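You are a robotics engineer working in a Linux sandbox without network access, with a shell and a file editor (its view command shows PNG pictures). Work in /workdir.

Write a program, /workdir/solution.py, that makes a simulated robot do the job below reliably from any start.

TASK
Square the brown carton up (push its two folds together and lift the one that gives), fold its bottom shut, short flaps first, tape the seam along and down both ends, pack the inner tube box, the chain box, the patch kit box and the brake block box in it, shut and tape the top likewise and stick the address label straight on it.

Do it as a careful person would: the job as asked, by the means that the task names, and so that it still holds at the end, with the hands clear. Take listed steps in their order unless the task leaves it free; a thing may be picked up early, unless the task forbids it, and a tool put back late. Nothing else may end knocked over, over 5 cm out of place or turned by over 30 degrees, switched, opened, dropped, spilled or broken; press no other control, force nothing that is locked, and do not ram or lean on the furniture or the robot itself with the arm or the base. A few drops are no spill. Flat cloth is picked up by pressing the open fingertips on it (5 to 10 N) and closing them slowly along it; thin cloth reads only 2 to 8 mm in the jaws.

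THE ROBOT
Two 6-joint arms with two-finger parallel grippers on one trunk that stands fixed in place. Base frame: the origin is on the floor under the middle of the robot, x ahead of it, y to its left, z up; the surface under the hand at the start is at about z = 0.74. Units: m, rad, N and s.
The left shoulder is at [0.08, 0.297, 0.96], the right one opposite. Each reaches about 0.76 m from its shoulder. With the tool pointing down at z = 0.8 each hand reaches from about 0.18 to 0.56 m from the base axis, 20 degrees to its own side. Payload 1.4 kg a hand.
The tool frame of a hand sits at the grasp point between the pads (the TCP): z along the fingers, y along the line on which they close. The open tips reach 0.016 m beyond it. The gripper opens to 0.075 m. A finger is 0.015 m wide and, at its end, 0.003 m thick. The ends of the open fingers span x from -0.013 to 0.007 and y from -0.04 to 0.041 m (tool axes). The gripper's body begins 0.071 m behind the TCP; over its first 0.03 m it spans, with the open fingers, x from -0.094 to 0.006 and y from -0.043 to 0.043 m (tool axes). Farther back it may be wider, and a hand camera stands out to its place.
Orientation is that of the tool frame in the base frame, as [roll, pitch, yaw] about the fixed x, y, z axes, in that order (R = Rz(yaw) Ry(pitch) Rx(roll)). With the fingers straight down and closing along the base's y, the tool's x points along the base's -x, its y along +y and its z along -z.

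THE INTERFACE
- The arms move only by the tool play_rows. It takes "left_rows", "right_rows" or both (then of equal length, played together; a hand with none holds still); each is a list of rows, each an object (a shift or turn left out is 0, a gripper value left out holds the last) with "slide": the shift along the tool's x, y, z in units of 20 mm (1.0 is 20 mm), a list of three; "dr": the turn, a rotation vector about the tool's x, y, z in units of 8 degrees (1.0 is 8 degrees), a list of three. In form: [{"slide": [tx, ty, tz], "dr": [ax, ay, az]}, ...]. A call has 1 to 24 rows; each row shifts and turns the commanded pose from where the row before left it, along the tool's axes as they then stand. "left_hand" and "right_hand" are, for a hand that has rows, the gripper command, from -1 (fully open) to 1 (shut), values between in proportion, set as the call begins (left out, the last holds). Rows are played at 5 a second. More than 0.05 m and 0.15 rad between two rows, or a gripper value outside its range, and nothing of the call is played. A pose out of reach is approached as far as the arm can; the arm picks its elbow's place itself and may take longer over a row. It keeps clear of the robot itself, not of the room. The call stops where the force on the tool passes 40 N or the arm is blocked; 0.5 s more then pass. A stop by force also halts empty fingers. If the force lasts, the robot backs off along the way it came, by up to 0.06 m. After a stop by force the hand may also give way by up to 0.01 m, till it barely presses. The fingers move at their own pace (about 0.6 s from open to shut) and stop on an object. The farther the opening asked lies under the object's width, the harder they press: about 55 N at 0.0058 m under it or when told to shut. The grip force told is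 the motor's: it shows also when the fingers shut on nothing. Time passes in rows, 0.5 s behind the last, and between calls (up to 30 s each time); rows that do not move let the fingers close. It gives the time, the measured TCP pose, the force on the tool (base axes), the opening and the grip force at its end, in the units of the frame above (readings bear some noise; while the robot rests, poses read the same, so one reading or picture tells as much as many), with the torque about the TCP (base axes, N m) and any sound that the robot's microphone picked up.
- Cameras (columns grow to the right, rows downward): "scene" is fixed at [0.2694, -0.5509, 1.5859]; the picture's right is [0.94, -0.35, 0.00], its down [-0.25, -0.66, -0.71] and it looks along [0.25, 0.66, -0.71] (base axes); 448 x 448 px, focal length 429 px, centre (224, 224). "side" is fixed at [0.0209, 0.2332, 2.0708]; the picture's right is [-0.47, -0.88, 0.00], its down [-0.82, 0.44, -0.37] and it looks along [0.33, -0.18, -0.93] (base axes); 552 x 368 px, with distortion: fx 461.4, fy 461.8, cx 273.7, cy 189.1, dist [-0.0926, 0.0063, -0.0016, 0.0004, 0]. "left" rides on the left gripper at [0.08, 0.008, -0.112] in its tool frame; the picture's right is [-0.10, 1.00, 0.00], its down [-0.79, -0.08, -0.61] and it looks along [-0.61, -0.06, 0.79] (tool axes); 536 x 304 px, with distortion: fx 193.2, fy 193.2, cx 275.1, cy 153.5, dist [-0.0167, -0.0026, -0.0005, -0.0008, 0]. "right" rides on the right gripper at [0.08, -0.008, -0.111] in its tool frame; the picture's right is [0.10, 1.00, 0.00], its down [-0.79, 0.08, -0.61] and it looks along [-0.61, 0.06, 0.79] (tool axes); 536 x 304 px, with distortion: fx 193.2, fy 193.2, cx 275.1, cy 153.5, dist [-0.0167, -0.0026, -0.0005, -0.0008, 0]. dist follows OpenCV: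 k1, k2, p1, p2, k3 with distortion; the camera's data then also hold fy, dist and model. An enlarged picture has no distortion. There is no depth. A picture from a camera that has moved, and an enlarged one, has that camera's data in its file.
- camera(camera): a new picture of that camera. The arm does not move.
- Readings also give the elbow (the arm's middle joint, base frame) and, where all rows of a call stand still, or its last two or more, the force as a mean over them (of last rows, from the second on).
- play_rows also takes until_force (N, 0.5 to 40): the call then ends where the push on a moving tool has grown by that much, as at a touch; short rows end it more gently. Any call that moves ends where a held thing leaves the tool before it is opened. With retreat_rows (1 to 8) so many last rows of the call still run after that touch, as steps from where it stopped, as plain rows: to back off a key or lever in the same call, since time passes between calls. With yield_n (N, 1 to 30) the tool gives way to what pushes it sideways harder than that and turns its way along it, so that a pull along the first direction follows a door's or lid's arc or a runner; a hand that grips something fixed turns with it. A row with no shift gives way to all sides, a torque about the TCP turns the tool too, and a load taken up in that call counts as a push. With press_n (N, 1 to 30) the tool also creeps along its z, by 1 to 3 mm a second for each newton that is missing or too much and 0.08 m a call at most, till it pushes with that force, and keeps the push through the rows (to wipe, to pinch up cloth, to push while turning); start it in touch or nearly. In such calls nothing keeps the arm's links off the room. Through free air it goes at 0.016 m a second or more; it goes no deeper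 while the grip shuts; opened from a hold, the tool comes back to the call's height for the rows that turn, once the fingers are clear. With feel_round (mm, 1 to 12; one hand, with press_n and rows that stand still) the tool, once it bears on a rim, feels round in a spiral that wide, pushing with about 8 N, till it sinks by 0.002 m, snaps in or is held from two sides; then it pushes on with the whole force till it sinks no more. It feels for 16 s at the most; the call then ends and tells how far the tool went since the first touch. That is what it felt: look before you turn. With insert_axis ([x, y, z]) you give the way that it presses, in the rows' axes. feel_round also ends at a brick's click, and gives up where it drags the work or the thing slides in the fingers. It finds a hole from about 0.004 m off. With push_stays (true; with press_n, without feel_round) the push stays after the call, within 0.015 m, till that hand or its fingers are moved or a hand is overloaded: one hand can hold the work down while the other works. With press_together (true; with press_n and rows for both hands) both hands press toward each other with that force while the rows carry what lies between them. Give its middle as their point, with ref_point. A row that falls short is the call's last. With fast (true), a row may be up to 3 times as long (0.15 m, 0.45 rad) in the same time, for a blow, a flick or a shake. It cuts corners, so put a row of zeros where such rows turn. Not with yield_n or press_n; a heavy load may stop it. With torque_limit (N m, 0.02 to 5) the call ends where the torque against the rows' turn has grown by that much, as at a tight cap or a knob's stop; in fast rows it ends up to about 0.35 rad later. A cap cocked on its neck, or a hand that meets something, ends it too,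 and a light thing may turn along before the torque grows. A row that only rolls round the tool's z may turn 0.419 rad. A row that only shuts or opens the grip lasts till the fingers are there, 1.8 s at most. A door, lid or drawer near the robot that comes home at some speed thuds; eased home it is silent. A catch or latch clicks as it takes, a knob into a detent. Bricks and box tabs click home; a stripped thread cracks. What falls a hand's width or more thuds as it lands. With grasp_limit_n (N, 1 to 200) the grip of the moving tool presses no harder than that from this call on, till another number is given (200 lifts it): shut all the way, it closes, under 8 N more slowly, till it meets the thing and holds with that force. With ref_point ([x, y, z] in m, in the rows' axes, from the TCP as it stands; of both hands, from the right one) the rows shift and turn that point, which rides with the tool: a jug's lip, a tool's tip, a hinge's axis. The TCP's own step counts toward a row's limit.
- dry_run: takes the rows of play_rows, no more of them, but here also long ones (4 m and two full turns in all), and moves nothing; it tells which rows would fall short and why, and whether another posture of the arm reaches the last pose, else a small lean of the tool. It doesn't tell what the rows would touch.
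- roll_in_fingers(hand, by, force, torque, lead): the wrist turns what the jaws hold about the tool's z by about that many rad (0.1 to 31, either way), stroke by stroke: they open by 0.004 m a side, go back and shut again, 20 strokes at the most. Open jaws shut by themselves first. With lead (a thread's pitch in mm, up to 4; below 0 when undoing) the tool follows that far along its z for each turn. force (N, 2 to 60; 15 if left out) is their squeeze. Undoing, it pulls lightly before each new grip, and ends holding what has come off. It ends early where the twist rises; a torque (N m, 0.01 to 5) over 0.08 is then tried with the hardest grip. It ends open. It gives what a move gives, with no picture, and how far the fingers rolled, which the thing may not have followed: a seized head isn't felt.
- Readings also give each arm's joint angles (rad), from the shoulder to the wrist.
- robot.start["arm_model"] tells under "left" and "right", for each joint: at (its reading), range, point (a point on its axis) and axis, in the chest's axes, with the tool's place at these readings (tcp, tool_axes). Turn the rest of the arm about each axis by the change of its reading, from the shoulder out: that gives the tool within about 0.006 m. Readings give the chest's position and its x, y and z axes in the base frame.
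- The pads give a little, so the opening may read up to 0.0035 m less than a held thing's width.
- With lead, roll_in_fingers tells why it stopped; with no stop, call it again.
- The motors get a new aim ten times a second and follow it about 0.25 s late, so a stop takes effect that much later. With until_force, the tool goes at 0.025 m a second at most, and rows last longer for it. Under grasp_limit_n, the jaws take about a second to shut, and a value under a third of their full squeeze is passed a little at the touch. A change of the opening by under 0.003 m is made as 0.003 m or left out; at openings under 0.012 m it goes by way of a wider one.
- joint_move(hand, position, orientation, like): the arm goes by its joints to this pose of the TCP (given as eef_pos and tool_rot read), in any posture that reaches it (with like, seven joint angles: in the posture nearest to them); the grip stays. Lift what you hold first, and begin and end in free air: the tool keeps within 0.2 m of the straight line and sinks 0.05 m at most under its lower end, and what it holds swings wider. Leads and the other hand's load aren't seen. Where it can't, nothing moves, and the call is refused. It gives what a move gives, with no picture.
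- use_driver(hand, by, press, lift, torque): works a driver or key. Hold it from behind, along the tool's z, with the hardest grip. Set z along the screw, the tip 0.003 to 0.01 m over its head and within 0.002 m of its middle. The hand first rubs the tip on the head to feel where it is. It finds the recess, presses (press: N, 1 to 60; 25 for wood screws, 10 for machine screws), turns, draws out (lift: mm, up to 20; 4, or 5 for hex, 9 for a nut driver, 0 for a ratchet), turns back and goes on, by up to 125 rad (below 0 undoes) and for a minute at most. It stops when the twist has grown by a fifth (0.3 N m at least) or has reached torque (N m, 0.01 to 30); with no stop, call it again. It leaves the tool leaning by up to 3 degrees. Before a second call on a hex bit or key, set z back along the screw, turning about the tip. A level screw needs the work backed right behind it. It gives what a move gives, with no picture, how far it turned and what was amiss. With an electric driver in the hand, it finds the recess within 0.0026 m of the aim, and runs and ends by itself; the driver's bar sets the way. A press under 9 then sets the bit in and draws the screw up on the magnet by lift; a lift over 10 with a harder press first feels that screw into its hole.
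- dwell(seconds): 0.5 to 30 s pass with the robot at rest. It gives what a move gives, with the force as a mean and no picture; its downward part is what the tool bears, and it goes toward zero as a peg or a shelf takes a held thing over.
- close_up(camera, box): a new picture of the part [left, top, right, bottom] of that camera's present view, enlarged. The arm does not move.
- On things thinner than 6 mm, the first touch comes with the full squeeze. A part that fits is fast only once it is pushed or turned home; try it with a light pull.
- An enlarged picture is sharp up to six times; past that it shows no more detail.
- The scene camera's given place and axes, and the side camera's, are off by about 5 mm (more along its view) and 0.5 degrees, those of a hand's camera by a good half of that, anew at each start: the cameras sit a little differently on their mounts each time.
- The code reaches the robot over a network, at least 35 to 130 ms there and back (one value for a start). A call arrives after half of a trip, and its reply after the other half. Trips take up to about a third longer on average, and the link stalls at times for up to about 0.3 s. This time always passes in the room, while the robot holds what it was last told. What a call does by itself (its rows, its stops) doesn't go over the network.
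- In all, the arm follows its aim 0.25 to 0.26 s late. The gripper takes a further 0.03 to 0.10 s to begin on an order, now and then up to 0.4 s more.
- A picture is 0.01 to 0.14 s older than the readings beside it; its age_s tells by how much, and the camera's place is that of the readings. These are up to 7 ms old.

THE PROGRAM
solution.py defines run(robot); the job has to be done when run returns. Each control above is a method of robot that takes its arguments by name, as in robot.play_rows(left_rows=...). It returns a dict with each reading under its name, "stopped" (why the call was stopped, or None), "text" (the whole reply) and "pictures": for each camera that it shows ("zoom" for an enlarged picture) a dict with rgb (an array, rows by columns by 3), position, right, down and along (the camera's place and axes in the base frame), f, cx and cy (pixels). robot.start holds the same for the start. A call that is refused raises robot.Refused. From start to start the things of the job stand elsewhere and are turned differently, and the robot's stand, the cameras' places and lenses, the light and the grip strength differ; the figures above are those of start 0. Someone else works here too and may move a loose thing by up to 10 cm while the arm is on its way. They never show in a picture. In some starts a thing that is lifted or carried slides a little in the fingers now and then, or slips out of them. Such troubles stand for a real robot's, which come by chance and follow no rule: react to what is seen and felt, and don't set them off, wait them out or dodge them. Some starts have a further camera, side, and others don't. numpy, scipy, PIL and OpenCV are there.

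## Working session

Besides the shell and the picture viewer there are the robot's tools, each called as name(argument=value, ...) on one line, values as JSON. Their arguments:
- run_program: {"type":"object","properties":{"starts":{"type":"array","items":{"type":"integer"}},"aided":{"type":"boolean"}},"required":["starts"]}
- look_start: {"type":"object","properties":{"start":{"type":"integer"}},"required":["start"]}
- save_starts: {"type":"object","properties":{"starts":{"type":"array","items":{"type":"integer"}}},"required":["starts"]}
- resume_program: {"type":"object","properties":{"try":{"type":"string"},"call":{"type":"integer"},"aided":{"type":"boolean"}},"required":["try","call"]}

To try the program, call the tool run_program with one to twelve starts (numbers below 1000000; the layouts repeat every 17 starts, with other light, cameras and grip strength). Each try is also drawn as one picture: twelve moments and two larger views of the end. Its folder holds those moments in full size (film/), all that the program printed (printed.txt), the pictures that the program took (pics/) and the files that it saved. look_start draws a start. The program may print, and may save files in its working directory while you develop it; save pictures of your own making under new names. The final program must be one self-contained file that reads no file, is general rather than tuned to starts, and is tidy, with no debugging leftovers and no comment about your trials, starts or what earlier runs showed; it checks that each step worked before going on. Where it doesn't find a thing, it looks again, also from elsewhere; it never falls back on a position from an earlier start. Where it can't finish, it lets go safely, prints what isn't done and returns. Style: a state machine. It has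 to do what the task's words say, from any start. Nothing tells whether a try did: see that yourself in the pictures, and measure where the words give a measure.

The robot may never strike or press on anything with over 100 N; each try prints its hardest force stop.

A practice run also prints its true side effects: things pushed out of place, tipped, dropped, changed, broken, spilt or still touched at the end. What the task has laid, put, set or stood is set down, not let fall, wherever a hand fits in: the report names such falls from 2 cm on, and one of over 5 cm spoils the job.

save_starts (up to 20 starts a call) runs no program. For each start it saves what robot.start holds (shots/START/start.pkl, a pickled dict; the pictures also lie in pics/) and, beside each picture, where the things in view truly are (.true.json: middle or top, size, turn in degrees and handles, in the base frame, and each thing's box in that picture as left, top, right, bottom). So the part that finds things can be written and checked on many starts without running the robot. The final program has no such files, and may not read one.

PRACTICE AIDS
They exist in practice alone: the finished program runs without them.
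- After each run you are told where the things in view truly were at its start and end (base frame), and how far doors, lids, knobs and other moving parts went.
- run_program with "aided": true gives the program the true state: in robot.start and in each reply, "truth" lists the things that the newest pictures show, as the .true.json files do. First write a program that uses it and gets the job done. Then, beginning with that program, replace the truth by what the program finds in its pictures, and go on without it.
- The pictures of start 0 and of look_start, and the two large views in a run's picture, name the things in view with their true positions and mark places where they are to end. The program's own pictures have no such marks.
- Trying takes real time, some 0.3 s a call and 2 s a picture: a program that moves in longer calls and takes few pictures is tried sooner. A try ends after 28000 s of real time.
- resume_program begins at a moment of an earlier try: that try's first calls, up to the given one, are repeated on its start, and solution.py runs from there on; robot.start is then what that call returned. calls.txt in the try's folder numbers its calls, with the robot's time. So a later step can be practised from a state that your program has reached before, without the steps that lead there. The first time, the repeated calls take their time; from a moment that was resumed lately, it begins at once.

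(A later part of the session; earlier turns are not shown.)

```bash
cd /workdir; cat src/60_steps.py | sed -n 1,520p
```

```text
# ---------------------------------------------------------------- the job

Held = namedtuple('Held', 'name hold home')
FOLD_RISES = (0, 0.0015, -0.001, 0.0025, -0.002)    # heights at which the right fold is tried, from its middle
CREEP = 0.02    # how far the flat carton goes to the left as it is opened
SQUARE = 68     # the corner angle from which the carton can be stood up
TRACKS = (0, 0.007, -0.007)     # how far beside the seam the roller is aimed, in turn, until the tape takes
TRIES = 12      # how often a state may come round without the job getting on


def grip_for(name):
    """How hard a thing is gripped, in N."""
    return 15 if name in SLOTS else 200


class Job:
    """The state machine. Each state is a method that does one step, checks it, and gives the next state."""

    def __init__(self, robot):
        self.hands = Hands(robot)
        self.left, self.right = self.hands.arms
        self.world = World()
        self.eyes = Eyes(self.hands, self.world)
        self.held = {}              # by arm
        self.gun_home = None        # where the gun lay before it was taken
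        self.gun_ready = None       # where it was laid for taping
        self.intended = []          # the pose that the carton is being carried to
        self.shifts = 0             # how often it has been shifted since it was last tipped
        self.rises = cycle(FOLD_RISES)
        self.seam = None            # the aim with which the left hand holds the long flaps down
        self.track = 0              # how far beside the seam the roller is aimed
        self.passes = Counter()     # how often each end has been gone over with the gun
        self.first = None           # the long flap that is to be folded first
        self.pinching = set()       # the arms that have a long flap between their jaws
        self.taped = set()
        self.unpacked = list(SLOTS)
        self.label_spot = None      # where on the lid the label was laid
        self.labelled = False
        self.doubts = []            # what has been left although it was not seen to be right

    def run(self):
        state, visits = self.survey, Counter()
        while state:
            key = state, len(self.taped), len(self.unpacked)
            visits[key] += 1
            state = self.attempt(state if visits[key] <= TRIES else self.finish)

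    def attempt(self, state):
        try:
            return state()
        except Trouble as trouble:
            print(f'{state.__name__}: {trouble}')
            return self.retrieve_gun if self.seam and isinstance(trouble, Slip) else self.take_stock

    def survey(self):
        self.eyes.survey()
        return self.lay_gun_ready

    def take_stock(self):
        """After trouble: let go, look at everything anew, and tell from that which step is due."""
        world, eyes = self.world, self.eyes
        if not eyes.surveyed:
            return self.survey
        self.seam = None
        self.let_go(self.hands.arms, keep='label')
        pictures = eyes.look_round(world.carton.centre, world.everything() + sprung_back(world.carton).blocks(), 2)
        eyes.seek('carton', [world.carton, *self.intended, sprung_back(world.carton)], pictures)
        self.intended = []
        for name in [name for name in ('gun', *SLOTS) if name in world.things]:
            if world.carton.holds(eyes.seek(name, [world.things[name]], pictures, TUMBLED).centre) and name in SLOTS:
                self.note_packed(name)
        if TOP not in self.taped and not self.gun_is_ready():
            return self.lay_gun_ready
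        return self.step_due()

    def step_due(self):
        carton, end = self.world.carton, self.end_in_work()
        if not carton.upper_end():
            return self.stand_up if carton.corner > SQUARE else self.square_up if carton.corner > 12 else self.open_up
        if carton.upper_end() != end:
            return self.lay_on_side
        if self.held:
            within_reach = laying_plan(self.world, self.hands.arms, carton, self.held[self.left].hold)[1] < TIGHT
            return self.lay_label if within_reach else self.draw_carton
        if end not in self.taped and carton.is_shut():
            return self.check_tape
        if carton.is_askew() or not self.workable(carton):
            return self.true_up if carton.is_loose() else self.stand_up
        if end == TOP and self.unpacked:
            return self.pack
        if end not in self.taped:
            return self.fold_again if min(carton.flaps[side, end] for side in SHORT_SIDES) > 78 else self.fold_short_flaps
        return self.return_gun if self.gun_home else self.press_label if self.label_spot else self.take_label

    def finish(self):
        try:
            self.let_go(self.hands.arms)
        except Trouble as trouble:
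            print(f'letting go: {trouble}')
        undone = [f'shutting and taping the {name}' for end, name in ((BOTTOM, 'bottom'), (TOP, 'top')) if end not in self.taped]
        undone += [f'packing the {name}' for name in self.unpacked]
        undone += ['putting the tape gun back'] * bool(self.gun_home) + ['sticking the label on'] * (not self.labelled)
        print('Not done: ' + ', '.join(undone + self.doubts) if undone + self.doubts else 'Done.')

    # ---- what the states share

    def end_in_work(self):
        return TOP if BOTTOM in self.taped else BOTTOM

    def limit(self):
        """The cost from which work is put off until the carton stands better; a tight fit will do if shifting does not help."""
        return TIGHT if self.shifts < 2 else UNFIT

    def work_on(self, carton):
        return work_left(self.world, self.hands.arms, carton, self.unpacked * (carton.upper_end() == TOP), TOP in self.taped)

    def workable(self, carton, limit=None):
        return strain(self.work_on(carton)) < (limit or self.limit())

    def approach(self, name, plan, opening):
        """Bring hands to the first of their planned aims; give the rest, fitted to a last look at the thing."""
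        thing = self.world.things[name]
        for _ in range(4):
            paths = plan(thing)
            for arm, path in paths.items():
                self.hands.travel(arm, path[0], self.world.everything(), opening)
            self.hands.settle(*paths)
            before, thing = thing, self.eyes.find(name)
            if apart(before, thing) < 0.012:
                return [[carried(aim, before, thing) for aim in path] for path in paths.values()]
        raise Trouble(f'the {name} does not stay where it was seen')

    def stand_back(self, *arms):
        """Take hands up and out of the way; one that the other bars goes after it."""
        for arm in arms[:-1]:
            with suppress(Trouble):
                self.hands.travel(arm, arm.raised(), self.world.everything())
        for arm in arms[::-1]:
            self.hands.travel(arm, arm.raised(), self.world.everything())

    def note_held(self, arm, name, hold, home):
        self.held[arm] = Held(name, hold, home)
        arm.load(hold, *load_of(name, home))

    def note_gripped(self, arm, name, at):
        thing = self.world.things.pop(name)
        self.note_held(arm, name, carried(arm.measured(at), thing, ORIGIN), thing)

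    def note_laid(self, arm, pose):
        self.world.things[self.held.pop(arm).name] = pose
        arm.unload()

    def check_hold(self, arm):
        """The hold that a hand now has on its thing, which may have slid in the fingers."""
        name, hold, home = self.held[arm]
        arm.unload()
        self.note_held(arm, name, self.eyes.find_held(arm, name, hold, home), home)
        return self.held[arm].hold

    def release(self, arm, way, goal, play):
        """Take the held thing along a way and down onto its goal, open the jaws by some play, and come back."""
        hands = self.hands
        for aim in way:
            hands.move({arm: aim}, step=0.015)
            hands.settle(arm)
        depth = hands.feel_ahead(arm, -UP, 1.2 * FEEL_FROM, FEEL_FROM / 5)
        self.note_laid(arm, goal)
        hands.move({arm: shifted(way[-1], -depth * UP, -1.5 * UP)}, step=0.005)
        hands.grip(arm, min(OPEN, hands.width(arm) + play))
        hands.move({arm: way[::-1]}, step=0.015)

    def put_down(self, arm, goal, height=0.07):
        """Lay the held thing on the table, coming down from this height."""
        hands, world, (name, hold, _) = self.hands, self.world, self.held[arm]
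        hands.travel(arm, shifted(placed(hold, goal), height * UP), world.everything())
        aim = placed(self.check_hold(arm), goal)
        way = [shifted(aim, above * UP) for above in (height, FEEL_FROM)]
        self.release(arm, best_of([(way, way_cost(arm, way, world.all_but()))], f'put the {name} down'), goal, 0.024)
        hands.move({arm: shifted(aim, 0.08 * UP)})
        return self.eyes.find(name)

    def way_back(self, arm):
        """The aims that take a hand out of the open carton, or ease one that is close to something back along its fingers."""
        here, carton = arm.measured(TIP), self.world.things.get('carton')
        if carton and self.unpacked and carton.holds(here.point):
            return [aim for aim in way_in(arm, here, carton.floor())[::-1] if aim.point[2] >= here.point[2]]
        if carton and clearance(*arm.spheres(arm.true_joints(arm.read)), self.world.everything()) < 0.015:
            away = 0.015 * unit(here.point - carton.centre) + 0.01 * UP - 0.035 * here.axes[:, 2] * (arm not in self.held)
            return [here, shifted(here, away)]
        return [arm.aim]

    def let_go(self, arms, keep=None):
        """Draw hands off whatever they touch, lay down what they hold, and raise them."""
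        hands, world = self.hands, self.world
        for arm, (name, hold, home) in list(self.held.items()):
            if name != 'label' and hands.grip(arm, 0, grip_for(name)) < 0.012:
                fallen = pose_held(arm, hold, home)
                self.note_laid(arm, home._replace(centre=vec(*fallen.centre[:2], home.centre[2]),
                                                  axes=turn(UP, bearing(fallen.axes[:, 0]))))
        for arm in arms:
            if arm not in self.held and hands.bites(arm):
                hands.grip(arm, min(OPEN, hands.width(arm) + 0.018))
        for arm in [arm for arm in arms if arm in self.pinching]:
            with suppress(Trouble):
                self.slip_off(arm)
        with suppress(Trouble):     # together, lest what is squeezed between the hands springs away
            hands.move({arm: self.way_back(arm) for arm in arms}, step=0.01)
        self.stand_back(*[arm for arm in arms if arm not in self.held])
        for arm, (name, hold, home) in list(self.held.items()):
            if name != 'label':
                self.put_down(arm, free_place(world, arm, name, hold, home))
            elif name != keep:
                hands.travel(arm, label_aim(home, hold, *LABEL_DOWN[0]), world.everything())
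                self.release(arm, [label_aim(home, hold, *place) for place in LABEL_DOWN[:-1]], home, 0.008)
            self.stand_back(arm)
        hands.caution = 0.0

    # ---- the gun

    def take_gun(self, holds, costs):
        """Grip the gun by the best of some holds, given what each costs in the work that follows."""
        def plan(gun):
            aim = placed(best_of(zip(holds, costs + gun_costs(self.world, self.right, gun, holds)), 'take the gun'), gun)
            return {self.right: [shifted(aim, 0.07 * UP), aim]}

        way, = self.approach('gun', plan, GUN_JAWS)
        self.hands.move({self.right: way}, step=0.015)
        self.hands.settle(self.right)
        if not 0.017 < self.hands.grip(self.right, 0) < 0.027:
            raise Trouble('the jaws missed the handle of the gun')
        self.gun_home = self.gun_home or self.world.things['gun']
        self.note_gripped(self.right, 'gun', ZERO)

    def move_gun(self, goal):
        """Lift the gun a little and lay it down nearby; tell how far from its goal it comes to lie."""
        self.take_gun(GUN_HOLDS, np.arange(len(GUN_HOLDS)) / 4 + gun_costs(self.world, self.right, goal, GUN_HOLDS))
        self.hands.move({self.right: shifted(self.right.aim, 0.03 * UP)}, step=0.012)
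        return apart(self.put_down(self.right, goal, 0.03), goal)

    def gun_is_ready(self):
        return self.gun_ready and apart(self.world.things['gun'], self.gun_ready) < 0.03

    def lay_gun_ready(self):
        if self.move_gun(gun_aside(self.world, self.right, self.world.things['gun'])) > 0.04:
            raise Trouble('the gun does not lie where it was laid')
        self.gun_ready = self.world.things['gun']
        return self.tape if self.seam else self.step_due()

    def retrieve_gun(self):
        """Get the gun ready to be gripped anew, while the left hand goes on holding the seam."""
        self.hands.move({self.left: self.seam}, step=0.008)
        self.let_go([self.right])
        gun = self.world.things['gun']
        self.eyes.seek('gun', [gun], self.eyes.look_round(gun.centre, self.world.everything(), 2), TUMBLED)
        return self.tape if self.gun_is_ready() else self.lay_gun_ready

    def return_gun(self):
        if self.move_gun(self.gun_home) > 0.03:
            raise Trouble('the gun is not back in its place')
        self.gun_home = None
        return self.take_label

    # ---- squaring up

    def slide_flat(self):
        """Press the carton flat and slide it, if need be, to where both hands get at its folds; tell if it fell short."""
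        world, arms, carton = self.world, self.hands.arms, self.world.carton
        options = []
        for ahead, left, part in zip(*grid(np.arange(-0.12, 0.13, 0.03), np.arange(-0.18, 0.1, 0.03), (0, 0.5, 1))):
            pose = carton.changed(carton.centre + vec(ahead, left, 0),
                                  turn(UP, part * (90 - bearing(carton.along()))) @ carton.axes)
            way = apart(pose, carton)
            options.append((pose, 400 * (pose.centre[0] - WORK_SPOT[0]) ** 2 + 10 * way + 2 * (way > 0.003)))

        def rate(pose):
            cost = fold_spot(world, arms, opened(pose, 2), CREEP)[1]
            return pose, cost + (cost < UNFIT and squaring_plan(world, arms, opened(slid_along(pose, CREEP), 28))[1] / 2)

        goal = best_of([search(options, rate, 3, None)], 'reach the folds')
        if apart(goal, carton) <= 0.003:
            return False

        def plan(lying):
            flat, rise = opened(lying, 2), WIDTH * np.sin(lying.corner * DEG)
            return {arm: best_of([drag_plan(arm, flat.centre + 0.13 * arm.side * flat.along() + 0.005 * UP, flat, opened(goal, 2),
                                            world.clutter(), 5, rise * (0.75 - arm.side / 4))], 'slide the carton') for arm in arms}

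        self.hands.move(dict(zip(arms, self.approach('carton', plan, 0))), step=0.012)
        return apart(self.eyes.find('carton', goal), goal) > 0.005

    def squeeze_folds(self):
        """Feel for the two folds, push them together and lift the right one; tell whether the carton opened."""
        hands, world, left, right = self.hands, self.world, self.left, self.right
        spot, backs, heights = None, dict.fromkeys(hands.arms, 0.012), dict.fromkeys(hands.arms, 0)

        def plan(flat):
            nonlocal spot
            spot = best_of([fold_spot(world, hands.arms, flat)], 'reach the folds')
            return {arm: [fold_aim(arm, flat, spot, 2, 0, backs[arm], 0.03)] for arm in hands.arms}

        def on_fold(arm, corner, squeeze, back=0.0, above=0.0):
            aim = fold_aim(arm, carton, spot, corner, squeeze, backs[arm] + back, heights[arm] + above)
            return aim._replace(force=aim.force - 3 * UP * (arm is left and not above))

        def on_folds(*moments):
            return {arm: [on_fold(arm, *moment) for moment in moments] for arm in hands.arms}

        self.approach('carton', plan, 0)
        carton = world.carton
        heights = hands.feel_table({arm: on_fold(arm, 0, 0) for arm in hands.arms})
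        heights[right] += next(self.rises)
        hands.move({left: on_fold(left, 2, 0), right: on_fold(right, 2, 0, -0.008, 0.001)}, step=0.005)
        hands.settle(right, within=0.001)
        backs[right] -= 0.008 + hands.feel_ahead(right, carton.along(), 0.04, 0.002)
        if backs[right] < -0.032:
            raise Trouble('the fingertips did not meet the folds')
        hands.move({right: on_fold(right, 2, 0, 0.002)})
        hands.settle(right, within=0.0007, tries=4)
        hands.move(on_folds((2, 0, -0.001), (2, 3), (2, 19)), step=0.006)
        hands.move(on_folds((14, 19)), step=0.004)
        pushed = slid_along(carton, backs[left])
        if self.eyes.find('carton', opened(pushed, 14), tilted(opened(pushed, 2), 5), opened(pushed, 2)).corner < 7:
            hands.move(on_folds((2, 19), (2, 0, 0.01, 0.012), (2, 0, 0.012, 0.03)), step=0.008)
            self.eyes.find('carton', opened(pushed, 2))
            return False
        hands.move(on_folds(*[(angle, max(3, 190 / angle)) for angle in np.linspace(14, 90, 9)]), step=0.008)
        hands.move(on_folds(*[(angle, 1) for angle in range(80, 20, -10)], (27, 0, 0.03, 0.004)), step=0.012)
        return self.eyes.find('carton', opened(pushed, 27)).corner > 12

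    def open_up(self):
        """Open the flat carton at its folds, which have to be met to a millimetre or two."""
        for _ in range(3):
            if not self.slide_flat():
                break
        if not any(self.squeeze_folds() for _ in range(2)):
            raise Trouble('neither fold gives')
        return self.square_up

    def square_up(self):
        """Take the opened carton well past square, for it springs back by some fifty degrees."""
        hands, world, left, right, square = self.hands, self.world, self.left, self.right, None

        def plan(carton):
            nonlocal square
            ways, square = best_of([squaring_plan(world, hands.arms, carton)], 'reach the folds')
            return ways

        if squaring_plan(world, hands.arms, world.carton)[1] >= 4 * TIGHT:
            self.slide_flat()
            return self.step_due()
        stopping, pushing = self.approach('carton', plan, 0)
        hands.grip(right, ASTRIDE)
        self.intended = [square]
        hands.move({left: stopping[:10], right: pushing[:10]}, step=0.008)
        hands.move({left: stopping[10:]}, step=0.015)
        hands.move({right: pushing[10:13]}, step=0.008)
        hands.move({right: pushing[13:]}, step=0.006)
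        if self.eyes.find('carton', square, opened(square, 50)).corner < SQUARE:
            raise Trouble('the carton does not stay square')
        return self.stand_up

    # ---- turning the carton

    def carry(self, goal, tip=0):
        """Squeeze the carton between the fingertips, tip it about its long axis, and set it down at a goal."""
        hands, world = self.hands, self.world

        def plan(carton):
            return {arm: best_of([squeeze_plan(world, arm, tipping(carton, goal, tip))], 'turn the carton')
                    for arm in hands.arms}

        paths = dict(zip(hands.arms, self.approach('carton', plan, 0)))
        if world.carton.corner < SQUARE:
            raise Trouble('the carton has not stayed square')
        self.intended = [tipping(world.carton, goal, tip)[-1].resting()]
        self.shifts = 0 if tip else self.shifts + 1
        hands.move({arm: path[:3] for arm, path in paths.items()}, step=0.005)
        hands.move({arm: path[3:-3] for arm, path in paths.items()}, step=0.01)
        hands.move({arm: path[-3:] for arm, path in paths.items()}, step=0.006)
        return self.eyes.find('carton', *self.intended, world.carton.toward(goal, 1))

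    def places(self, carton):
        """Poses on the table that have room for this carton, each with a cost for lying far from the best."""
        course = WORK_COURSE + carton.course() - carton.squared().course()
        poses = [carton.at(WORK_SPOT + 0.02 * vec(ahead, left), course + more)
                 for ahead, left, more in product(range(-3, 6), range(-3, 4), (-4, 0, 4))]
        return [(pose, 40 * norm(pose.centre[:2] - WORK_SPOT) + 0.15 * abs(pose.course() - course))
                for pose in poses if self.world.has_room_for(pose, 0.02)]

    def work_place(self, carton, cost_of_getting):
        """The best of the places to which this carton can be got and where the next work can be done on it."""
        def rate(pose):
            return pose, strain([lambda: cost_of_getting(pose)] + self.work_on(pose))

        return best_of([search(self.places(carton), rate, 0)], 'work on the carton')

    def lay_on_side(self):
        """Tip the standing carton onto a wall, where it can then be stood on its other end."""
        world, arms, carton = self.world, self.hands.arms, self.world.carton

        def rate(option):
            pose, tip = option
            return option, (carrying_cost(world, arms, carton, pose, tip)
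                            + carrying_cost(world, arms, pose, pose.tipped(tip), tip))

        options = [((pose, tip), cost) for tip in (90, -90) for pose, cost in self.places(carton.tipped(tip))]
        if self.carry(*best_of([search(options, rate, 6)], 'turn the carton')).upper_end():
            raise Trouble('the carton did not lie down')
        return self.stand_up

    def stand_up(self):
        """Stand the carton with the right end up, at a place where the next work can be done on it."""
        world, carton, tip = self.world, self.world.carton, tip_for(self.world.carton, self.end_in_work())
        goal = self.work_place(carton.tipped(tip), lambda pose: carrying_cost(world, self.hands.arms, carton, pose, tip))
        if self.carry(goal, tip).upper_end() != self.end_in_work():
            raise Trouble('the carton does not stand as it should')
        return self.step_due()

    def true_up(self):
        """Take the standing tube by its short flaps, and draw it square and to a place where it can be shut."""
        hands, world = self.hands, self.world
        goal = self.work_place(world.carton.squared(), lambda pose: truing_plan(world, hands.arms, world.carton, pose)[1])
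        paths = dict(zip(hands.arms, self.approach('carton', lambda carton: best_of(
            [truing_plan(world, hands.arms, carton, goal)], 'square the carton'), 0.034)))
        hands.move({arm: path[:2] for arm, path in paths.items()}, step=0.012)
        if min(hands.grip(arm, 0) for arm in paths) < 0.0012:
            raise Trouble('the jaws missed a flap')
        self.intended = [goal]
        self.shifts += 1
        hands.move({arm: path[2:-1] for arm, path in paths.items()}, step=0.008)
        hands.move({}, grip=dict.fromkeys(paths, 0.025), rest=3)
        hands.move({arm: path[-1] for arm, path in paths.items()})
        self.eyes.find('carton', goal)
        return self.step_due()

    # ---- shutting an end

    def fold_short_flaps(self):
        """Fold both short flaps in at once, then let the left jaws hold both down."""
        hands, world, left, right = self.hands, self.world, self.left, self.right
        side, end = world.carton.left_side(), world.carton.upper_end()

        def plan(carton):
            if not self.workable(carton, UNFIT):
                raise Trouble('the carton cannot be shut where it stands')
            self.first = min(LONG_SIDES, key=lambda first: shutting_cost(world, left, right, carton, first))
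            spanning = swept(left, span_plan(world, left, carton.squared(), self.first)[0][-1:], OPEN)
            return {left: best_of([short_flap_plan(world, left, carton, side)], 'fold a flap'),
                    right: best_of([short_flap_plan(world, right, carton, 2 - side, spanning)], 'fold a flap')}

        left_way, right_way = self.approach('carton', plan, 0)
        hands.move({left: left_way[:4], right: right_way[:4]}, step=0.008)
        if self.eyes.find('carton', world.carton.bent(SHORT_SIDES, world.carton.flaps[side, end] + 18)).is_askew():
            hands.move({left: left_way[2::-1], right: right_way[2::-1]}, step=0.008)
            raise Trouble('the carton has gone askew')
        hands.move({left: left_way[4:], right: right_way[4:]}, step=0.008)
        hands.move({left: left_way[-3:3:-1]})
        carton = self.eyes.confirm(world.carton.squared().bent([side], 60).bent([2 - side], 102), 0.035)
        span = best_of([span_plan(world, left, carton, self.first)], 'hold the short flaps')
        hands.travel(left, span[0], world.everything(), OPEN)
        hands.settle(left)
        hands.move({left: span}, step=0.008)
        hands.move({right: shifted(right.aim, 0.03 * UP - 0.07 * right.aim.axes[:, 2])})
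        carton = self.eyes.confirm(carton.bent(SHORT_SIDES, 95))
        if min(carton.flaps[k, end] for k in SHORT_SIDES) < 80:
            raise Trouble('a short flap sprang up')
        return self.fold_long_flaps

    def pinch(self, arm, side, plan):
        """Take a long flap between the jaws; give the aims that bend it and draw off it."""
        others = self.hands.spheres_of_other(arm)
        way, = self.approach('carton', lambda carton: {arm: best_of(
            [plan(self.world, arm, carton, side, others)], 'bend a flap')}, 0.034)
        self.hands.move({arm: way[:2]}, step=0.012)
        if self.hands.grip(arm, 0) < 0.0012:
            raise Trouble('the jaws missed a flap')
        self.pinching.add(arm)
        return way[2:]

    def slip_off(self, arm):
        self.pinching.remove(arm)
        self.hands.grip(arm, 0.022)
        self.hands.move({arm: slip_off_plan(self.world, arm, self.world.carton, arm.aim)[0]}, step=0.01)

    def fold_long_flaps(self):
        """Bend the long flaps in; the right jaws bend the first over the held short ones, and keep hold of it."""
        hands, world, left, right = self.hands, self.world, self.left, self.right
        first, second, end = self.first, 4 - self.first, world.carton.upper_end()
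        way = self.pinch(right, first, first_bend_plan)
        hands.move({right: way[:-2]}, step=0.008)
        if left.aim.force.any():
            hands.move({left: shifted(left.aim, 0.1 * UP + 0.01 * world.carton.wall(second).axes[:, 0])})
        hands.move({right: way[-1]}, step=0.008)
        self.eyes.find('carton', world.carton.bent([first], FIRST_BEND).bent(SHORT_SIDES, 88))
        way = self.pinch(left, second, second_bend_plan)
        hands.move({left: way[:-1]}, step=0.008)
        hands.grip(left, 0.025)
        hands.move({left: way[-1]})
        self.pinching.remove(left)
        self.eyes.find('carton', world.carton.bent([second], 30))
        return self.hold_seam

    def fold_again(self):
        """Go on from long flaps that have been let go of."""
        carton = self.world.carton
        if carton.is_shut(47):
            return self.hold_seam
        self.first = min(LONG_SIDES, key=lambda first: long_flaps_cost(self.world, *self.hands.arms, carton, first))
        return self.fold_long_flaps

    def hold_seam(self):
        """Press both long flaps down with the left jaws, which take the first one over from the right."""
        hands, world, left, right = self.hands, self.world, self.left, self.right
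        carton = world.carton
        taping = swept(with_gun(right, TAPING_HOLDS[3]), [roller_aim(TAPING_HOLDS[3], carton.lid(), *TAPE_OVER[-1])])
        way, openings = best_of([seam_plan(world, left, carton, hands.spheres_of_other(left), taping)], 'hold the seam')
        hands.travel(left, way[0], world.everything(), openings[0])
        hands.settle(left)
        for i, (aim, opening) in enumerate(zip(way[1:], openings[1:])):
            if i == 4 and right in self.pinching:
```

```bash
cd /workdir; cat src/60_steps.py | sed -n 520,790p
```

```text
            if i == 4 and right in self.pinching:
                self.slip_off(right)
            hands.move({left: aim}, step=0.008, grip={left: opening})
        shortfall = (left.measured(left.aim.at).point - left.aim.point)[2]
        if shortfall > 0.01 or not self.eyes.find('carton', carton.bent(range(4), 90)).is_shut():
            raise Trouble('the long flaps did not go down')
        self.seam = left.aim
        return self.tape

    def rolling(self, *places):
        """The aims that put the gun's roller at places on the carton."""
        lid = self.world.carton.lid()
        lid = lid._replace(centre=lid.centre + self.track * lid.axes[:, 1])
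        return [roller_aim(self.held[self.right].hold, lid, *place) for place in places]

    def roll(self, places, shift=ZERO):
        """Take the roller through places, shifted in the lid's frame; give where in that frame it has come to."""
        lid, right = self.world.carton.lid(), self.right
        self.hands.move({right: [shifted(aim, lid.axes @ shift, aim.force) for aim in self.rolling(*places)]}, step=0.007)
        return (right.measured(right.aim.at).point - lid.centre) @ lid.axes

    def taping_slope(self):
        return best_of([taping_plan(self.world, *self.hands.arms, self.world.carton.lid(), [self.held[self.right].hold])],
                       'tape the seam')[1]

    def start_tape(self, track):
        """Roll up the right end wall and along half of the seam; tell by the sound whether the tape took."""
        hands, self.track = self.hands, track
        hands.move({self.right: self.rolling(TAPE_BEFORE)}, step=0.012)
        hands.settle(self.right)
        hands.listen()
        wall = self.roll(TAPE_UP)[0]
        if abs(wall + WALL_RUN) > 0.015:
            raise Trouble('the roller did not meet the end wall')
        if 'rip' not in hands.listen():
            return False
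        if not any(self.roll([place])[0] > wall + 0.016 for place in TAPE_CLIMB) or self.roll(TAPE_OVER)[0] < -0.04:
            raise Trouble('the roller did not get over the edge')
        sounds = hands.listen()
        if 'rip' in sounds and 'snap' not in sounds:
            return True
        self.roll(TAPE_BACK)
        return False

    def tape(self):
        """Take the gun and start the tape, while the left hand holds the seam."""
        hands, world, left, right = self.hands, self.world, self.left, self.right
        costs = vec(*[taping_plan(world, left, right, world.carton.lid(), [hold])[1] for hold in TAPING_HOLDS])
        self.take_gun(TAPING_HOLDS, costs + 0.1 * np.minimum(maximum_filter1d(costs, 3), TIGHT))    # the hold may come out askew
        gripped = self.held[right]
        hands.move({right: shifted(right.aim, 0.08 * UP)}, step=0.015)
        self.approach('carton', lambda carton: {right: self.rolling(TAPE_BEFORE)}, None)
        if norm(rotation_vector(gripped.hold.axes.T @ self.check_hold(right).axes)) > 6 * DEG:
            raise Slip('the gun has turned in the fingers')
        self.note_held(right, *gripped)     # while nothing has slid, this is truer than what the picture tells
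        self.taping_slope()
        if not any(map(self.start_tape, np.roll(TRACKS, -self.passes[world.carton.upper_end()]))):
            raise Trouble('the tape does not take')
        return self.tape_far_end

    def tape_far_end(self):
        """Roll on along the seam and down the left end wall, where the left hand braces the carton, and tear the tape off."""
        hands, world, left, right = self.hands, self.world, self.left, self.right
        carton, slope, self.seam = world.carton, self.taping_slope(), None
        hands.move({left: [shifted(left.aim, ZERO), shifted(left.aim, 0.03 * UP + 0.05 * carton.along())]}, step=0.012)
        self.stand_back(left)
        if not self.eyes.confirm(carton).is_shut():
            raise Trouble('the carton did not stay shut')
        felt = np.clip(self.roll(tape_along(slope))[2] - ROLLER_RADIUS, -0.01, 0.008) * UP
        (over, brace), = self.approach('carton', lambda carton: {left: best_of([brace_plan(
            world, left, carton.lid(), swept(right, self.rolling(*tape_braced(slope))))], 'brace the carton')}, 0)
        hands.move({left: [shifted(brace, ZERO), brace]}, step=0.006)
        hands.listen()
        self.roll(tape_to_edge(slope)[1:], felt)
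        if 'rip' not in hands.listen():
            self.roll(tape_to_edge(slope), felt - 0.005 * UP)
        self.roll(tape_round(slope)[:1], felt)
        if all(self.roll(tape_round(slope, beyond)[1:], felt)[2] > felt[2] for beyond in (0.008, 0.016, 0.026)):
            raise Trouble('the roller did not get over the edge')
        if self.roll(tape_down(slope), felt)[2] > felt[2] - 0.03:
            raise Trouble('the roller did not get down the end wall')
        self.passes[carton.upper_end()] += 1
        hands.move({left: [shifted(brace, ZERO), over]}, step=0.01)
        self.stand_back(left)
        hands.move({right: self.rolling(*TAPE_OFF)}, step=0.015)
        self.put_down(right, self.held[right].home)
        return self.check_tape

    def check_tape(self):
        """See that the tape runs along the seam and down both end walls; else go over it again."""
        world, eyes = self.world, self.eyes
        self.stand_back(*self.hands.arms)
        carton = eyes.find('carton')
        shows = eyes.tape_shows()
        if shows[TAPE_FACES[:, 2] > 0].mean() < 0.15:
            world.things['carton'] = sprung_back(carton)
            eyes.find('carton')
            return self.step_due()
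        if not shows.all():
            if self.passes[carton.upper_end()] < len(TRACKS):
                return self.hold_seam if self.workable(carton) else self.stand_up
            self.doubts.append('taping a seam without a gap')
        self.taped.add(carton.upper_end())
        world.things['carton'] = carton.bent(range(4), 90).changed(corner=90)
        return self.return_gun if TOP in self.taped else self.lay_on_side

    # ---- packing

    def note_packed(self, name):
        del self.world.things[name]
        self.unpacked.remove(name)

    def take_box(self, name):
        """Grip a box and lift it; give the arm, and the place on the table that the box goes to, if any."""
        hands, world, half = self.hands, self.world, self.world.things[name].half
        arm = place = None

        def plan(box):
            nonlocal arm, place
            arm, hold, place = best_of([pack_plan(world, hands.arms, name)], f'pack the {name}')
            self.stand_back(hands.other(arm))
            return {arm: [shifted(placed(hold, box), 0.05 * UP), placed(hold, box)]}

        way, = self.approach(name, plan, jaws_for(world.things[name]))
        hands.move({arm: way}, step=0.012)
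        hands.settle(arm)
        if abs(hands.grip(arm, 0, grip_for(name)) - 2 * half[1]) > 0.006:
            raise Trouble(f'the jaws missed the {name}')
        self.note_gripped(arm, name, TIP)
        hands.move({arm: shifted(arm.aim, 0.05 * UP)}, step=0.015)
        return arm, place

    def fetch_box(self):
        """Draw the next box out from where the jaws cannot get at it."""
        hands, name = self.hands, self.unpacked[0]
        arm = goal = None

        def plan(box):
            nonlocal arm, goal
            arm, way, goal = best_of([fetch_plan(self.world, hands.arms, arm, name) for arm in hands.arms], f'fetch the {name}')
            self.stand_back(hands.other(arm))
            return {arm: way}

        way, = self.approach(name, plan, 0)
        hands.move({arm: way}, step=0.008)
        if apart(self.world.things[name], self.eyes.find(name, goal)) < 0.015:
            raise Trouble(f'the {name} did not come along')
        self.eyes.confirm(self.world.carton)
        return self.pack

    def pack(self):
        """Lay the next box in the carton, or else where the hand that packs it can get at it."""
        world, name = self.world, self.unpacked[0]
        inside = slot_costs(world, packer_of(self.hands.arms, name), world.carton, name).min()
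        if inside >= self.limit():
            return self.stand_up
        if pack_plan(world, self.hands.arms, name)[1] >= inside + TIGHT:
            return self.fetch_box
        arm, place = self.take_box(name)
        if place:
            self.put_down(arm, place)
            return self.pack

        def slot():
            way_round = turn(UP, 180 * (self.held[arm].hold.axes[0, 0] * arm.side < 0))
            return moved(SLOTS[name]._replace(axes=way_round), ORIGIN, world.carton.floor())

        def plan(carton):
            hold = self.held[arm].hold
            way = way_in(arm, placed(hold, slot()), carton.floor())
            return {arm: best_of([(way, slot_costs(world, arm, carton, name, stack([hold]), 0.004)[0])], f'pack the {name}')}

        self.approach('carton', plan, None)
        self.check_hold(arm)
        self.release(arm, plan(world.carton)[arm][:-1], slot(), 0.011)
        if not self.eyes.find('carton').holds(self.eyes.find(name).centre):
            raise Trouble(f'the {name} is not in the carton')
        self.note_packed(name)
        self.stand_back(arm)
        return self.pack if self.unpacked else self.step_due()

    # ---- the label

    def take_label(self):
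        """Pinch the end of the label that stands out of the feeder, and draw the label off."""
        hands, world, left, hold = self.hands, self.world, self.left, None

        def plan(label):
            nonlocal hold
            hold, way = best_of([peeling_plan(world, hands.arms, world.carton)], 'take the label')
            return {left: way}

        def pinched(aim):
            hands.move({left: aim}, grip={left: 0.014}, rest=2)
            with suppress(Trouble):     # the first touch on so thin a thing may trip the force stop
                hands.grip(left, 0)
            return hands.grip(left, 0) < 0.001

        self.stand_back(self.right)
        if not self.workable(self.eyes.find('carton')):
            return self.stand_up
        way, = self.approach('label', plan, 0.025)
        hands.move({left: way[:2]}, step=0.008)
        hands.settle(left)
        if not any(pinched(shifted(way[1], -back * world.things['label'].axes[:, 0])) for back in (0, 0.004, 0.008)):
            raise Trouble('the jaws caught the lip of the feeder')
        self.note_held(left, 'label', hold, world.things.pop('label'))
        hands.move({left: way[2]}, step=0.006)
        home = self.held[left].home
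        if self.eyes.sight('label', [home], self.eyes.glance(home.centre, 0.12), ZERO).trusted():
            self.note_laid(left, home)
            raise Trouble('the label stayed in the feeder')
        return self.lay_label

    def draw_carton(self):
        """With the label in the left hand, draw the carton by its lid to where the label can be laid."""
        hands, world, hold = self.hands, self.world, self.held[self.left].hold
        poses = [world.carton.at(vec(x, y), world.carton.course()) for x, y in
                 zip(*grid(np.arange(0.28, 0.52, 0.03), np.arange(-0.24, 0.1, 0.04)))]
        goal = best_of([(pose, laying_plan(world, hands.arms, pose, hold)[1] + UNFIT * (not world.has_room_for(pose)))
                        for pose in poses], 'lay the label')
        way, = self.approach('carton', lambda carton: {self.right: best_of(
            [drag_plan(self.right, carton.lid().centre, carton, goal, world.clutter(), 10)], 'draw the carton')}, 0)
        hands.move({self.right: way}, step=0.008)
        self.eyes.find('carton', goal)
        self.stand_back(self.right)
        return self.lay_label

    def lay_label(self):
        """Lay the label on the lid, hanging end first, and let go of it while the other hand holds that end down."""
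        hands, world, left, right = self.hands, self.world, self.left, self.right
        way, = self.approach('carton', lambda carton: {left: best_of(
            [laying_plan(world, hands.arms, carton, self.held[left].hold)], 'lay the label')}, None)
        hands.move({left: way[:1]})
        hands.settle(left)
        hands.move({left: way[1:5]}, step=0.005)
        left.unload()
        dab = best_of([dab_plan(world, right, label_place(world.carton), 0.035, hands.spheres_of_other(right))], 'press the label')
        hands.travel(right, dab[0], world.everything(), 0)
        hands.settle(right)
        hands.move({right: dab[1:3]}, step=0.006)
        hands.move({left: way[5]}, grip={left: 0.008}, rest=2)
        del self.held[left]
        self.label_spot = moved(label_place(world.carton), world.carton.lid(), ORIGIN)
        hands.move({left: way[6]}, step=0.006)
        hands.move({left: way[7]})
        hands.move({right: dab[3:]}, step=0.01)
        return self.press_label

    def press_label(self):
        """Press the label on from end to end, and see that it lies straight."""
        hands, world, right = self.hands, self.world, self.right

        def label():
            return moved(self.label_spot, ORIGIN, world.carton.lid())

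        self.stand_back(self.left)
        for along in (0.038, 0, -0.038):
            way, = self.approach('carton', lambda carton: {right: best_of([dab_plan(world, right, label(), along)], 'press the label')}, 0)
            hands.move({right: way}, step=0.008)
        seen = self.eyes.find('label', label())
        del world.things['label']
        self.labelled = abs(wrap(bearing(seen.axes[:, 0]) - world.carton.course(), 180)) < 8
        return self.finish


def run(robot):
    Job(robot).run()
```

```bash
cd /workdir; cat src/00_head.py src/20_things.py
```

```text
"""Squares up, folds, tapes, packs and labels a carton with two soft-jointed arms.

The file has five layers: arm geometry, models of the things on the table, posture
planning and motion, vision, and the state machine that does the job.
"""
from collections import Counter, namedtuple
from contextlib import suppress
from copy import copy
from functools import lru_cache
from itertools import cycle, product

import cv2
import numpy as np
from scipy.ndimage import maximum_filter1d
from scipy.spatial.transform import Rotation

DEG = np.pi / 180
TABLE = 0.74
AHEAD, LEFT, UP = np.eye(3)
ZERO = np.zeros(3)
DOWN = np.diag([-1.0, 1.0, -1.0])


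class Trouble(Exception):
    """A step did not work out; the state machine decides what to do next."""


class Slip(Trouble):
    """A held thing has slid in the fingers, or out of them."""


def vec(*parts):
    return np.array(parts, float)


def norm(v):
    return np.linalg.norm(v, axis=-1)


def unit(v):
    return v / norm(v)[..., None]


def dot(a, b):
    return np.sum(a * b, axis=-1)


def rotation(vector):
    vector = np.asarray(vector, float)
    return Rotation.from_rotvec(vector.reshape(-1, 3)).as_matrix().reshape(vector.shape + (3,))


def rotation_vector(matrix):
    return Rotation.from_matrix(matrix).as_rotvec()


def turn(axis, degrees):
    return rotation(np.asarray(degrees, float)[..., None] * DEG * axis)


def heading(degrees):
    return turn(UP, degrees) @ AHEAD


def bearing(v):
    return np.arctan2(v[1], v[0]) / DEG


def wrap(degrees, period=360):
    return (degrees + period / 2) % period - period / 2


def axes_from(z, x):
    """The right-handed frame with this z axis and an x axis as near to x as can be."""
    z = unit(z)
    x = unit(x - z * dot(z, x)[..., None])
    return np.stack(np.broadcast_arrays(x, np.cross(z, x), z), -1)


def grid(*ranges):
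    """Every combination of the ranges, as one flat array for each."""
    return [part.ravel() for part in np.meshgrid(*ranges, indexing='ij')]


# ---------------------------------------------------------------- the things on the table

Block = namedtuple('Block', 'centre axes half margin', defaults=(0.0,))

BOARD = 0.0035                  # thickness of the card
LENGTH, WIDTH = 0.22, 0.16      # of the carton, inside
FLAP = 0.0795
SHORT_SIDES, LONG_SIDES = (0, 2), (1, 3)
TOP, BOTTOM = 1, -1


class Carton:
    """Four walls hinged into a tube, with a flap at both ends of each.

    Its x axis runs along the long walls and its z axis from bottom to top. The sides are
    numbered round z from the short wall at +x. The corner angle is 0 when flat, 90 when square.
    """

    def __init__(self, centre, axes, corner, flaps=None):
        self.centre, self.axes, self.corner = centre, axes, corner
        self.flaps = dict(flaps or {(side, end): 0.0 for side in range(4) for end in (TOP, BOTTOM)})

    def changed(self, centre=None, axes=None, corner=None, flaps=()):
        return Carton(self.centre if centre is None else centre, self.axes if axes is None else axes,
                      self.corner if corner is None else corner, {**self.flaps, **dict(flaps)})

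    def wall(self, side):
        """A wall as a block whose x axis points outward and whose z axis points to the top."""
        slant = heading(180 - self.corner)
        if side in SHORT_SIDES:
            middle, out, half = LENGTH / 2 * AHEAD, np.cross(slant, UP), vec(BOARD / 2, WIDTH / 2, 0.047)
        else:
            middle, out, half = WIDTH / 2 * slant, LEFT, vec(BOARD / 2, LENGTH / 2, 0.0507)
        sign = 1 if side < 2 else -1
        return Block(self.centre + sign * self.axes @ (middle + BOARD / 2 * out),
                     self.axes @ axes_from(UP, sign * out), half)

    def hinge(self, side, end):
        wall = self.wall(side)
        return wall.centre + end * wall.half[2] * wall.axes[:, 2]

    def flap(self, side, end, angle=None):
        """A flap as a block whose x axis points out of its outer face and whose z axis to its free edge."""
        wall = self.wall(side)
        axes = axes_from(end * wall.axes[:, 2], wall.axes[:, 0])
        axes = axes @ turn(LEFT, -(self.flaps[side, end] if angle is None else angle))
        return Block(self.hinge(side, end) + FLAP / 2 * axes[:, 2], axes,
                     vec(BOARD / 2, wall.half[1] - 0.002, FLAP / 2))

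    def blocks(self):
        return [self.wall(side) for side in range(4)] + [self.flap(*key) for key in self.flaps]

    def corners(self):
        return np.vstack([corners_of(block) for block in self.blocks()])

    def resting(self, gap=0.0):
        """The same carton with its lowest point this far over the table."""
        return self.changed(self.centre + (TABLE + gap - self.corners()[:, 2].min()) * UP)

    def at(self, place, course):
        """The same carton slid to a place on the table and turned so that it runs along this bearing."""
        return self.changed(vec(*place[:2], self.centre[2]), turn(UP, course - self.course()) @ self.axes)

    def tipped(self, angle):
        return self.changed(axes=turn(self.along(), angle) @ self.axes).resting()

    def toward(self, goal, part):
        return self.at(self.centre + (goal.centre - self.centre) * part,
                       self.course() + wrap(goal.course() - self.course()) * part)

    def bent(self, sides, angle):
        """The same carton with these of its upper flaps at another angle."""
        return self.changed(flaps={(side, self.upper_end()): angle for side in sides})

    def squared(self):
        """The standing carton once its short flaps have pushed it square; both pairs of walls give alike."""
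        return self.changed(axes=self.axes @ turn(UP, (90 - self.corner) / 2), corner=90) if self.upper_end() else self

    def course(self):
        return bearing(self.along()) % 360

    def left_side(self):
        """The short side that is nearer to the left arm."""
        return 0 if self.axes[:, 0] @ heading(110) > 0 else 2

    def side_of(self, arm):
        """The short side that is nearer to an arm."""
        return self.left_side() if arm.side > 0 else 2 - self.left_side()

    def along(self):
        """The direction of the long walls, toward the left arm."""
        return unit(self.axes[:, 0] * vec(1, 1, 0)) * (1 - self.left_side())

    def upper_end(self):
        """TOP or BOTTOM, or 0 while the carton lies on a wall."""
        return int(round(self.axes[2, 2]))

    def is_loose(self):
        """Whether no flap is bent in far enough to keep the walls square."""
        return max(self.flaps.values()) < 35

    def is_askew(self):
        """Whether the walls are so far from square that the short flaps would jam against the long ones."""
        return self.is_loose() and abs(self.corner - 90) > 9

    def is_shut(self, angle=80):
        """Whether the carton stands with both upper long flaps bent in by more than this."""
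        return self.upper_end() and min(self.flaps[side, self.upper_end()] for side in LONG_SIDES) > angle

    def lid(self):
        """The outer face of the upper end once that is shut, with x along the seam."""
        return Block(self.centre + (0.0507 + BOARD / 2) * UP, axes_from(UP, self.along()),
                     vec(LENGTH / 2 + BOARD, WIDTH / 2 + BOARD, 0))

    def floor(self):
        """The inside of the shut bottom of the upright carton, with x along the seam."""
        return Block(vec(*self.centre[:2], TABLE + 2 * BOARD), self.lid().axes, vec(LENGTH / 2, WIDTH / 2, 0))

    def holds(self, point):
        """Whether a point lies in or over the upright carton."""
        floor = self.floor()
        return self.upper_end() == TOP and all((np.abs((point - floor.centre) @ floor.axes) < floor.half + 0.012)[:2])


def corners_of(block):
    return block.centre + (np.stack(grid(*[(-1, 1)] * 3), -1) * block.half) @ block.axes.T


def face_area(block):
    return 4 * np.sort(block.half)[1:].prod()


def moved(thing, old, new):
    """A block that has gone along with something as that went from its old pose to its new one."""
    change = new.axes @ old.axes.T
    return thing._replace(centre=new.centre + change @ (thing.centre - old.centre), axes=change @ thing.axes)


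def between(a, b, part):
    """The pose that lies this part of the way from one pose to another."""
    return Block(a.centre + (b.centre - a.centre) * part, a.axes @ rotation(rotation_vector(a.axes.T @ b.axes) * part), ZERO)


def apart(a, b):
    """About how far the edges of a thing lie apart in two of its poses."""
    return norm(a.centre - b.centre) + 0.1 * norm(rotation_vector(a.axes.T @ b.axes))


# The tape gun's frame: x from the handle toward the roller, z along the roller.
GUN_HALF = vec(0.1535, 0.0625, 0.029)
GUN_WEIGHT = 2.2
ROLL, ROLL_RADIUS = vec(0.037, 0.01, 0), 0.053
ROLLER, ROLLER_RADIUS = vec(0.1415, -0.0495, 0), 0.012
HANDLE, HANDLE_HALF = vec(-0.088, -0.017, 0), vec(0.064, 0.011, 0.014)
GUN_SPHERES = np.array([[*(ROLL + 0.028 * heading(angle)), 0.027] for angle in range(0, 360, 60)]
                       + [[-0.135, -0.017, 0, 0.02], [-0.1, -0.017, 0, 0.02], [0.11, -0.03, 0, 0.024]]
                       + [[*(ROLLER + side * UP), ROLLER_RADIUS] for side in (-0.02, 0.02)])

# The boxes, as they are to lie in the frame of the carton's floor: two stacks of two.
SLOTS = {'inner tube box': Block(vec(-0.053, 0, 0.021), np.eye(3), vec(0.055, 0.026, 0.021)),
         'chain box': Block(vec(0.062, 0, 0.015), np.eye(3), vec(0.044, 0.027, 0.015)),
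         'patch kit box': Block(vec(-0.06, 0, 0.054), np.eye(3), vec(0.034, 0.02, 0.012)),
         'brake block box': Block(vec(0.059, 0, 0.045), np.eye(3), vec(0.03, 0.021, 0.015))}
BOX_WEIGHTS = dict(zip(SLOTS, (1.3, 2.5, 0.3, 0.5)))

# The label's frame: x along its long side, from the end that stands out of the feeder.
LABEL_HALF, LABEL_HEIGHT = vec(0.057, 0.038, 0.0002), TABLE + 0.075
LABEL_SPHERES = np.array([[x, y, z, 0.022] for x, z in ((-0.02, 0), (0.015, -0.04)) for y in (-0.02, 0.02)])
FEEDER_HALF, SIGN_HALF = vec(0.059, 0.06, 0.036), vec(0.002, 0.21, 0.16)

LEVEL = np.eye(3)
ORIGIN = Block(ZERO, LEVEL, ZERO)
TABLE_SIZE = vec(0.65, 1.2)
TABLE_TOP = Block(vec(0.7, 0, TABLE - 0.1), LEVEL, vec(0.7, 1, 0.1), 0.003)
TRUNK = [Block(vec(0.02, 0, 0.825), LEVEL, vec(0.137, 0.45, 0.027), 0.015),
         Block(vec(0.02, 0, 0.875), LEVEL, vec(0.1, 0.37, 0.03), 0.015),
         Block(vec(-0.05, 0, 1.2), LEVEL, vec(0.027, 0.027, 0.5), 0.02)]
# Where things may stand before anything has been looked at: on the table, at its back and at its ends.
UNSEEN = TRUNK + [TABLE_TOP._replace(margin=0.1), Block(vec(0.8, 0, TABLE), LEVEL, vec(0.22, 1, 0.23)),
                  Block(vec(0.7, 0.49, 1), LEVEL, vec(0.5, 0.1, 1)), Block(vec(0.7, -0.65, 1), LEVEL, vec(0.5, 0.1, 1))]


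def gun_blocks(gun):
    parts = [Block(ROLL, turn(UP, angle), vec(0.05, 0.029, 0.029), 0.003) for angle in (0, 60, 120)]
    parts += [Block(vec(0.11, -0.028, 0), turn(UP, -30), vec(0.052, 0.018, 0.029), 0.003),
              Block(HANDLE, LEVEL, HANDLE_HALF, 0.002)]
    return [moved(part, ORIGIN, gun) for part in parts]


def load_of(name, thing):
    """Spheres that fill a carried thing, its weight, and its point of balance."""
    if name == 'gun':
        return GUN_SPHERES, GUN_WEIGHT, ROLL
    if name == 'label':
        return LABEL_SPHERES, 0, ZERO
    return np.c_[corners_of(ORIGIN._replace(half=thing.half - 0.008)), np.full(8, 0.012)], BOX_WEIGHTS[name], ZERO


def blocks_of(name, thing):
    if name == 'carton':
        return thing.blocks()
    return gun_blocks(thing) if name == 'gun' else [thing._replace(margin=0.01 if name == 'sign' else 0.004)]


class World:
    """Where the things on the table were last seen, by name; what is held, packed or stuck on is left out."""

    def __init__(self):
        self.things = {}
        self.walls = []
        self.table_edge = None

    @property
    def carton(self):
        return self.things['carton']

    def changed(self, name, thing):
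        """The world as it would be with one thing at another pose."""
        world = copy(self)
        world.things = {**self.things, name: thing}
        return world

    def screens(self, *names):
        """What may hide these things from a camera."""
        return TRUNK + [block for name, thing in self.things.items() if name not in names for block in blocks_of(name, thing)]

    def all_but(self, *names):
        """The obstacles on and round the table, without these things."""
        return self.walls + self.screens(*names)

    def clutter(self):
        return self.all_but('carton')

    def around(self):
        return [TABLE_TOP] + self.clutter()

    def everything(self):
        return [TABLE_TOP] + self.all_but()

    def has_room_for(self, carton, gap=0.012):
        """Whether the carton would stand firmly on the table and clear of everything else."""
        lattice = np.stack(grid((0,), np.linspace(-1, 1, 9), np.linspace(-1, 1, 4)), -1)
        points = np.vstack([block.centre + (lattice * block.half) @ block.axes.T for block in carton.blocks()])
        return carton.centre[0] > self.table_edge + 0.075 and clearance(points, 0, self.clutter()) > gap
```

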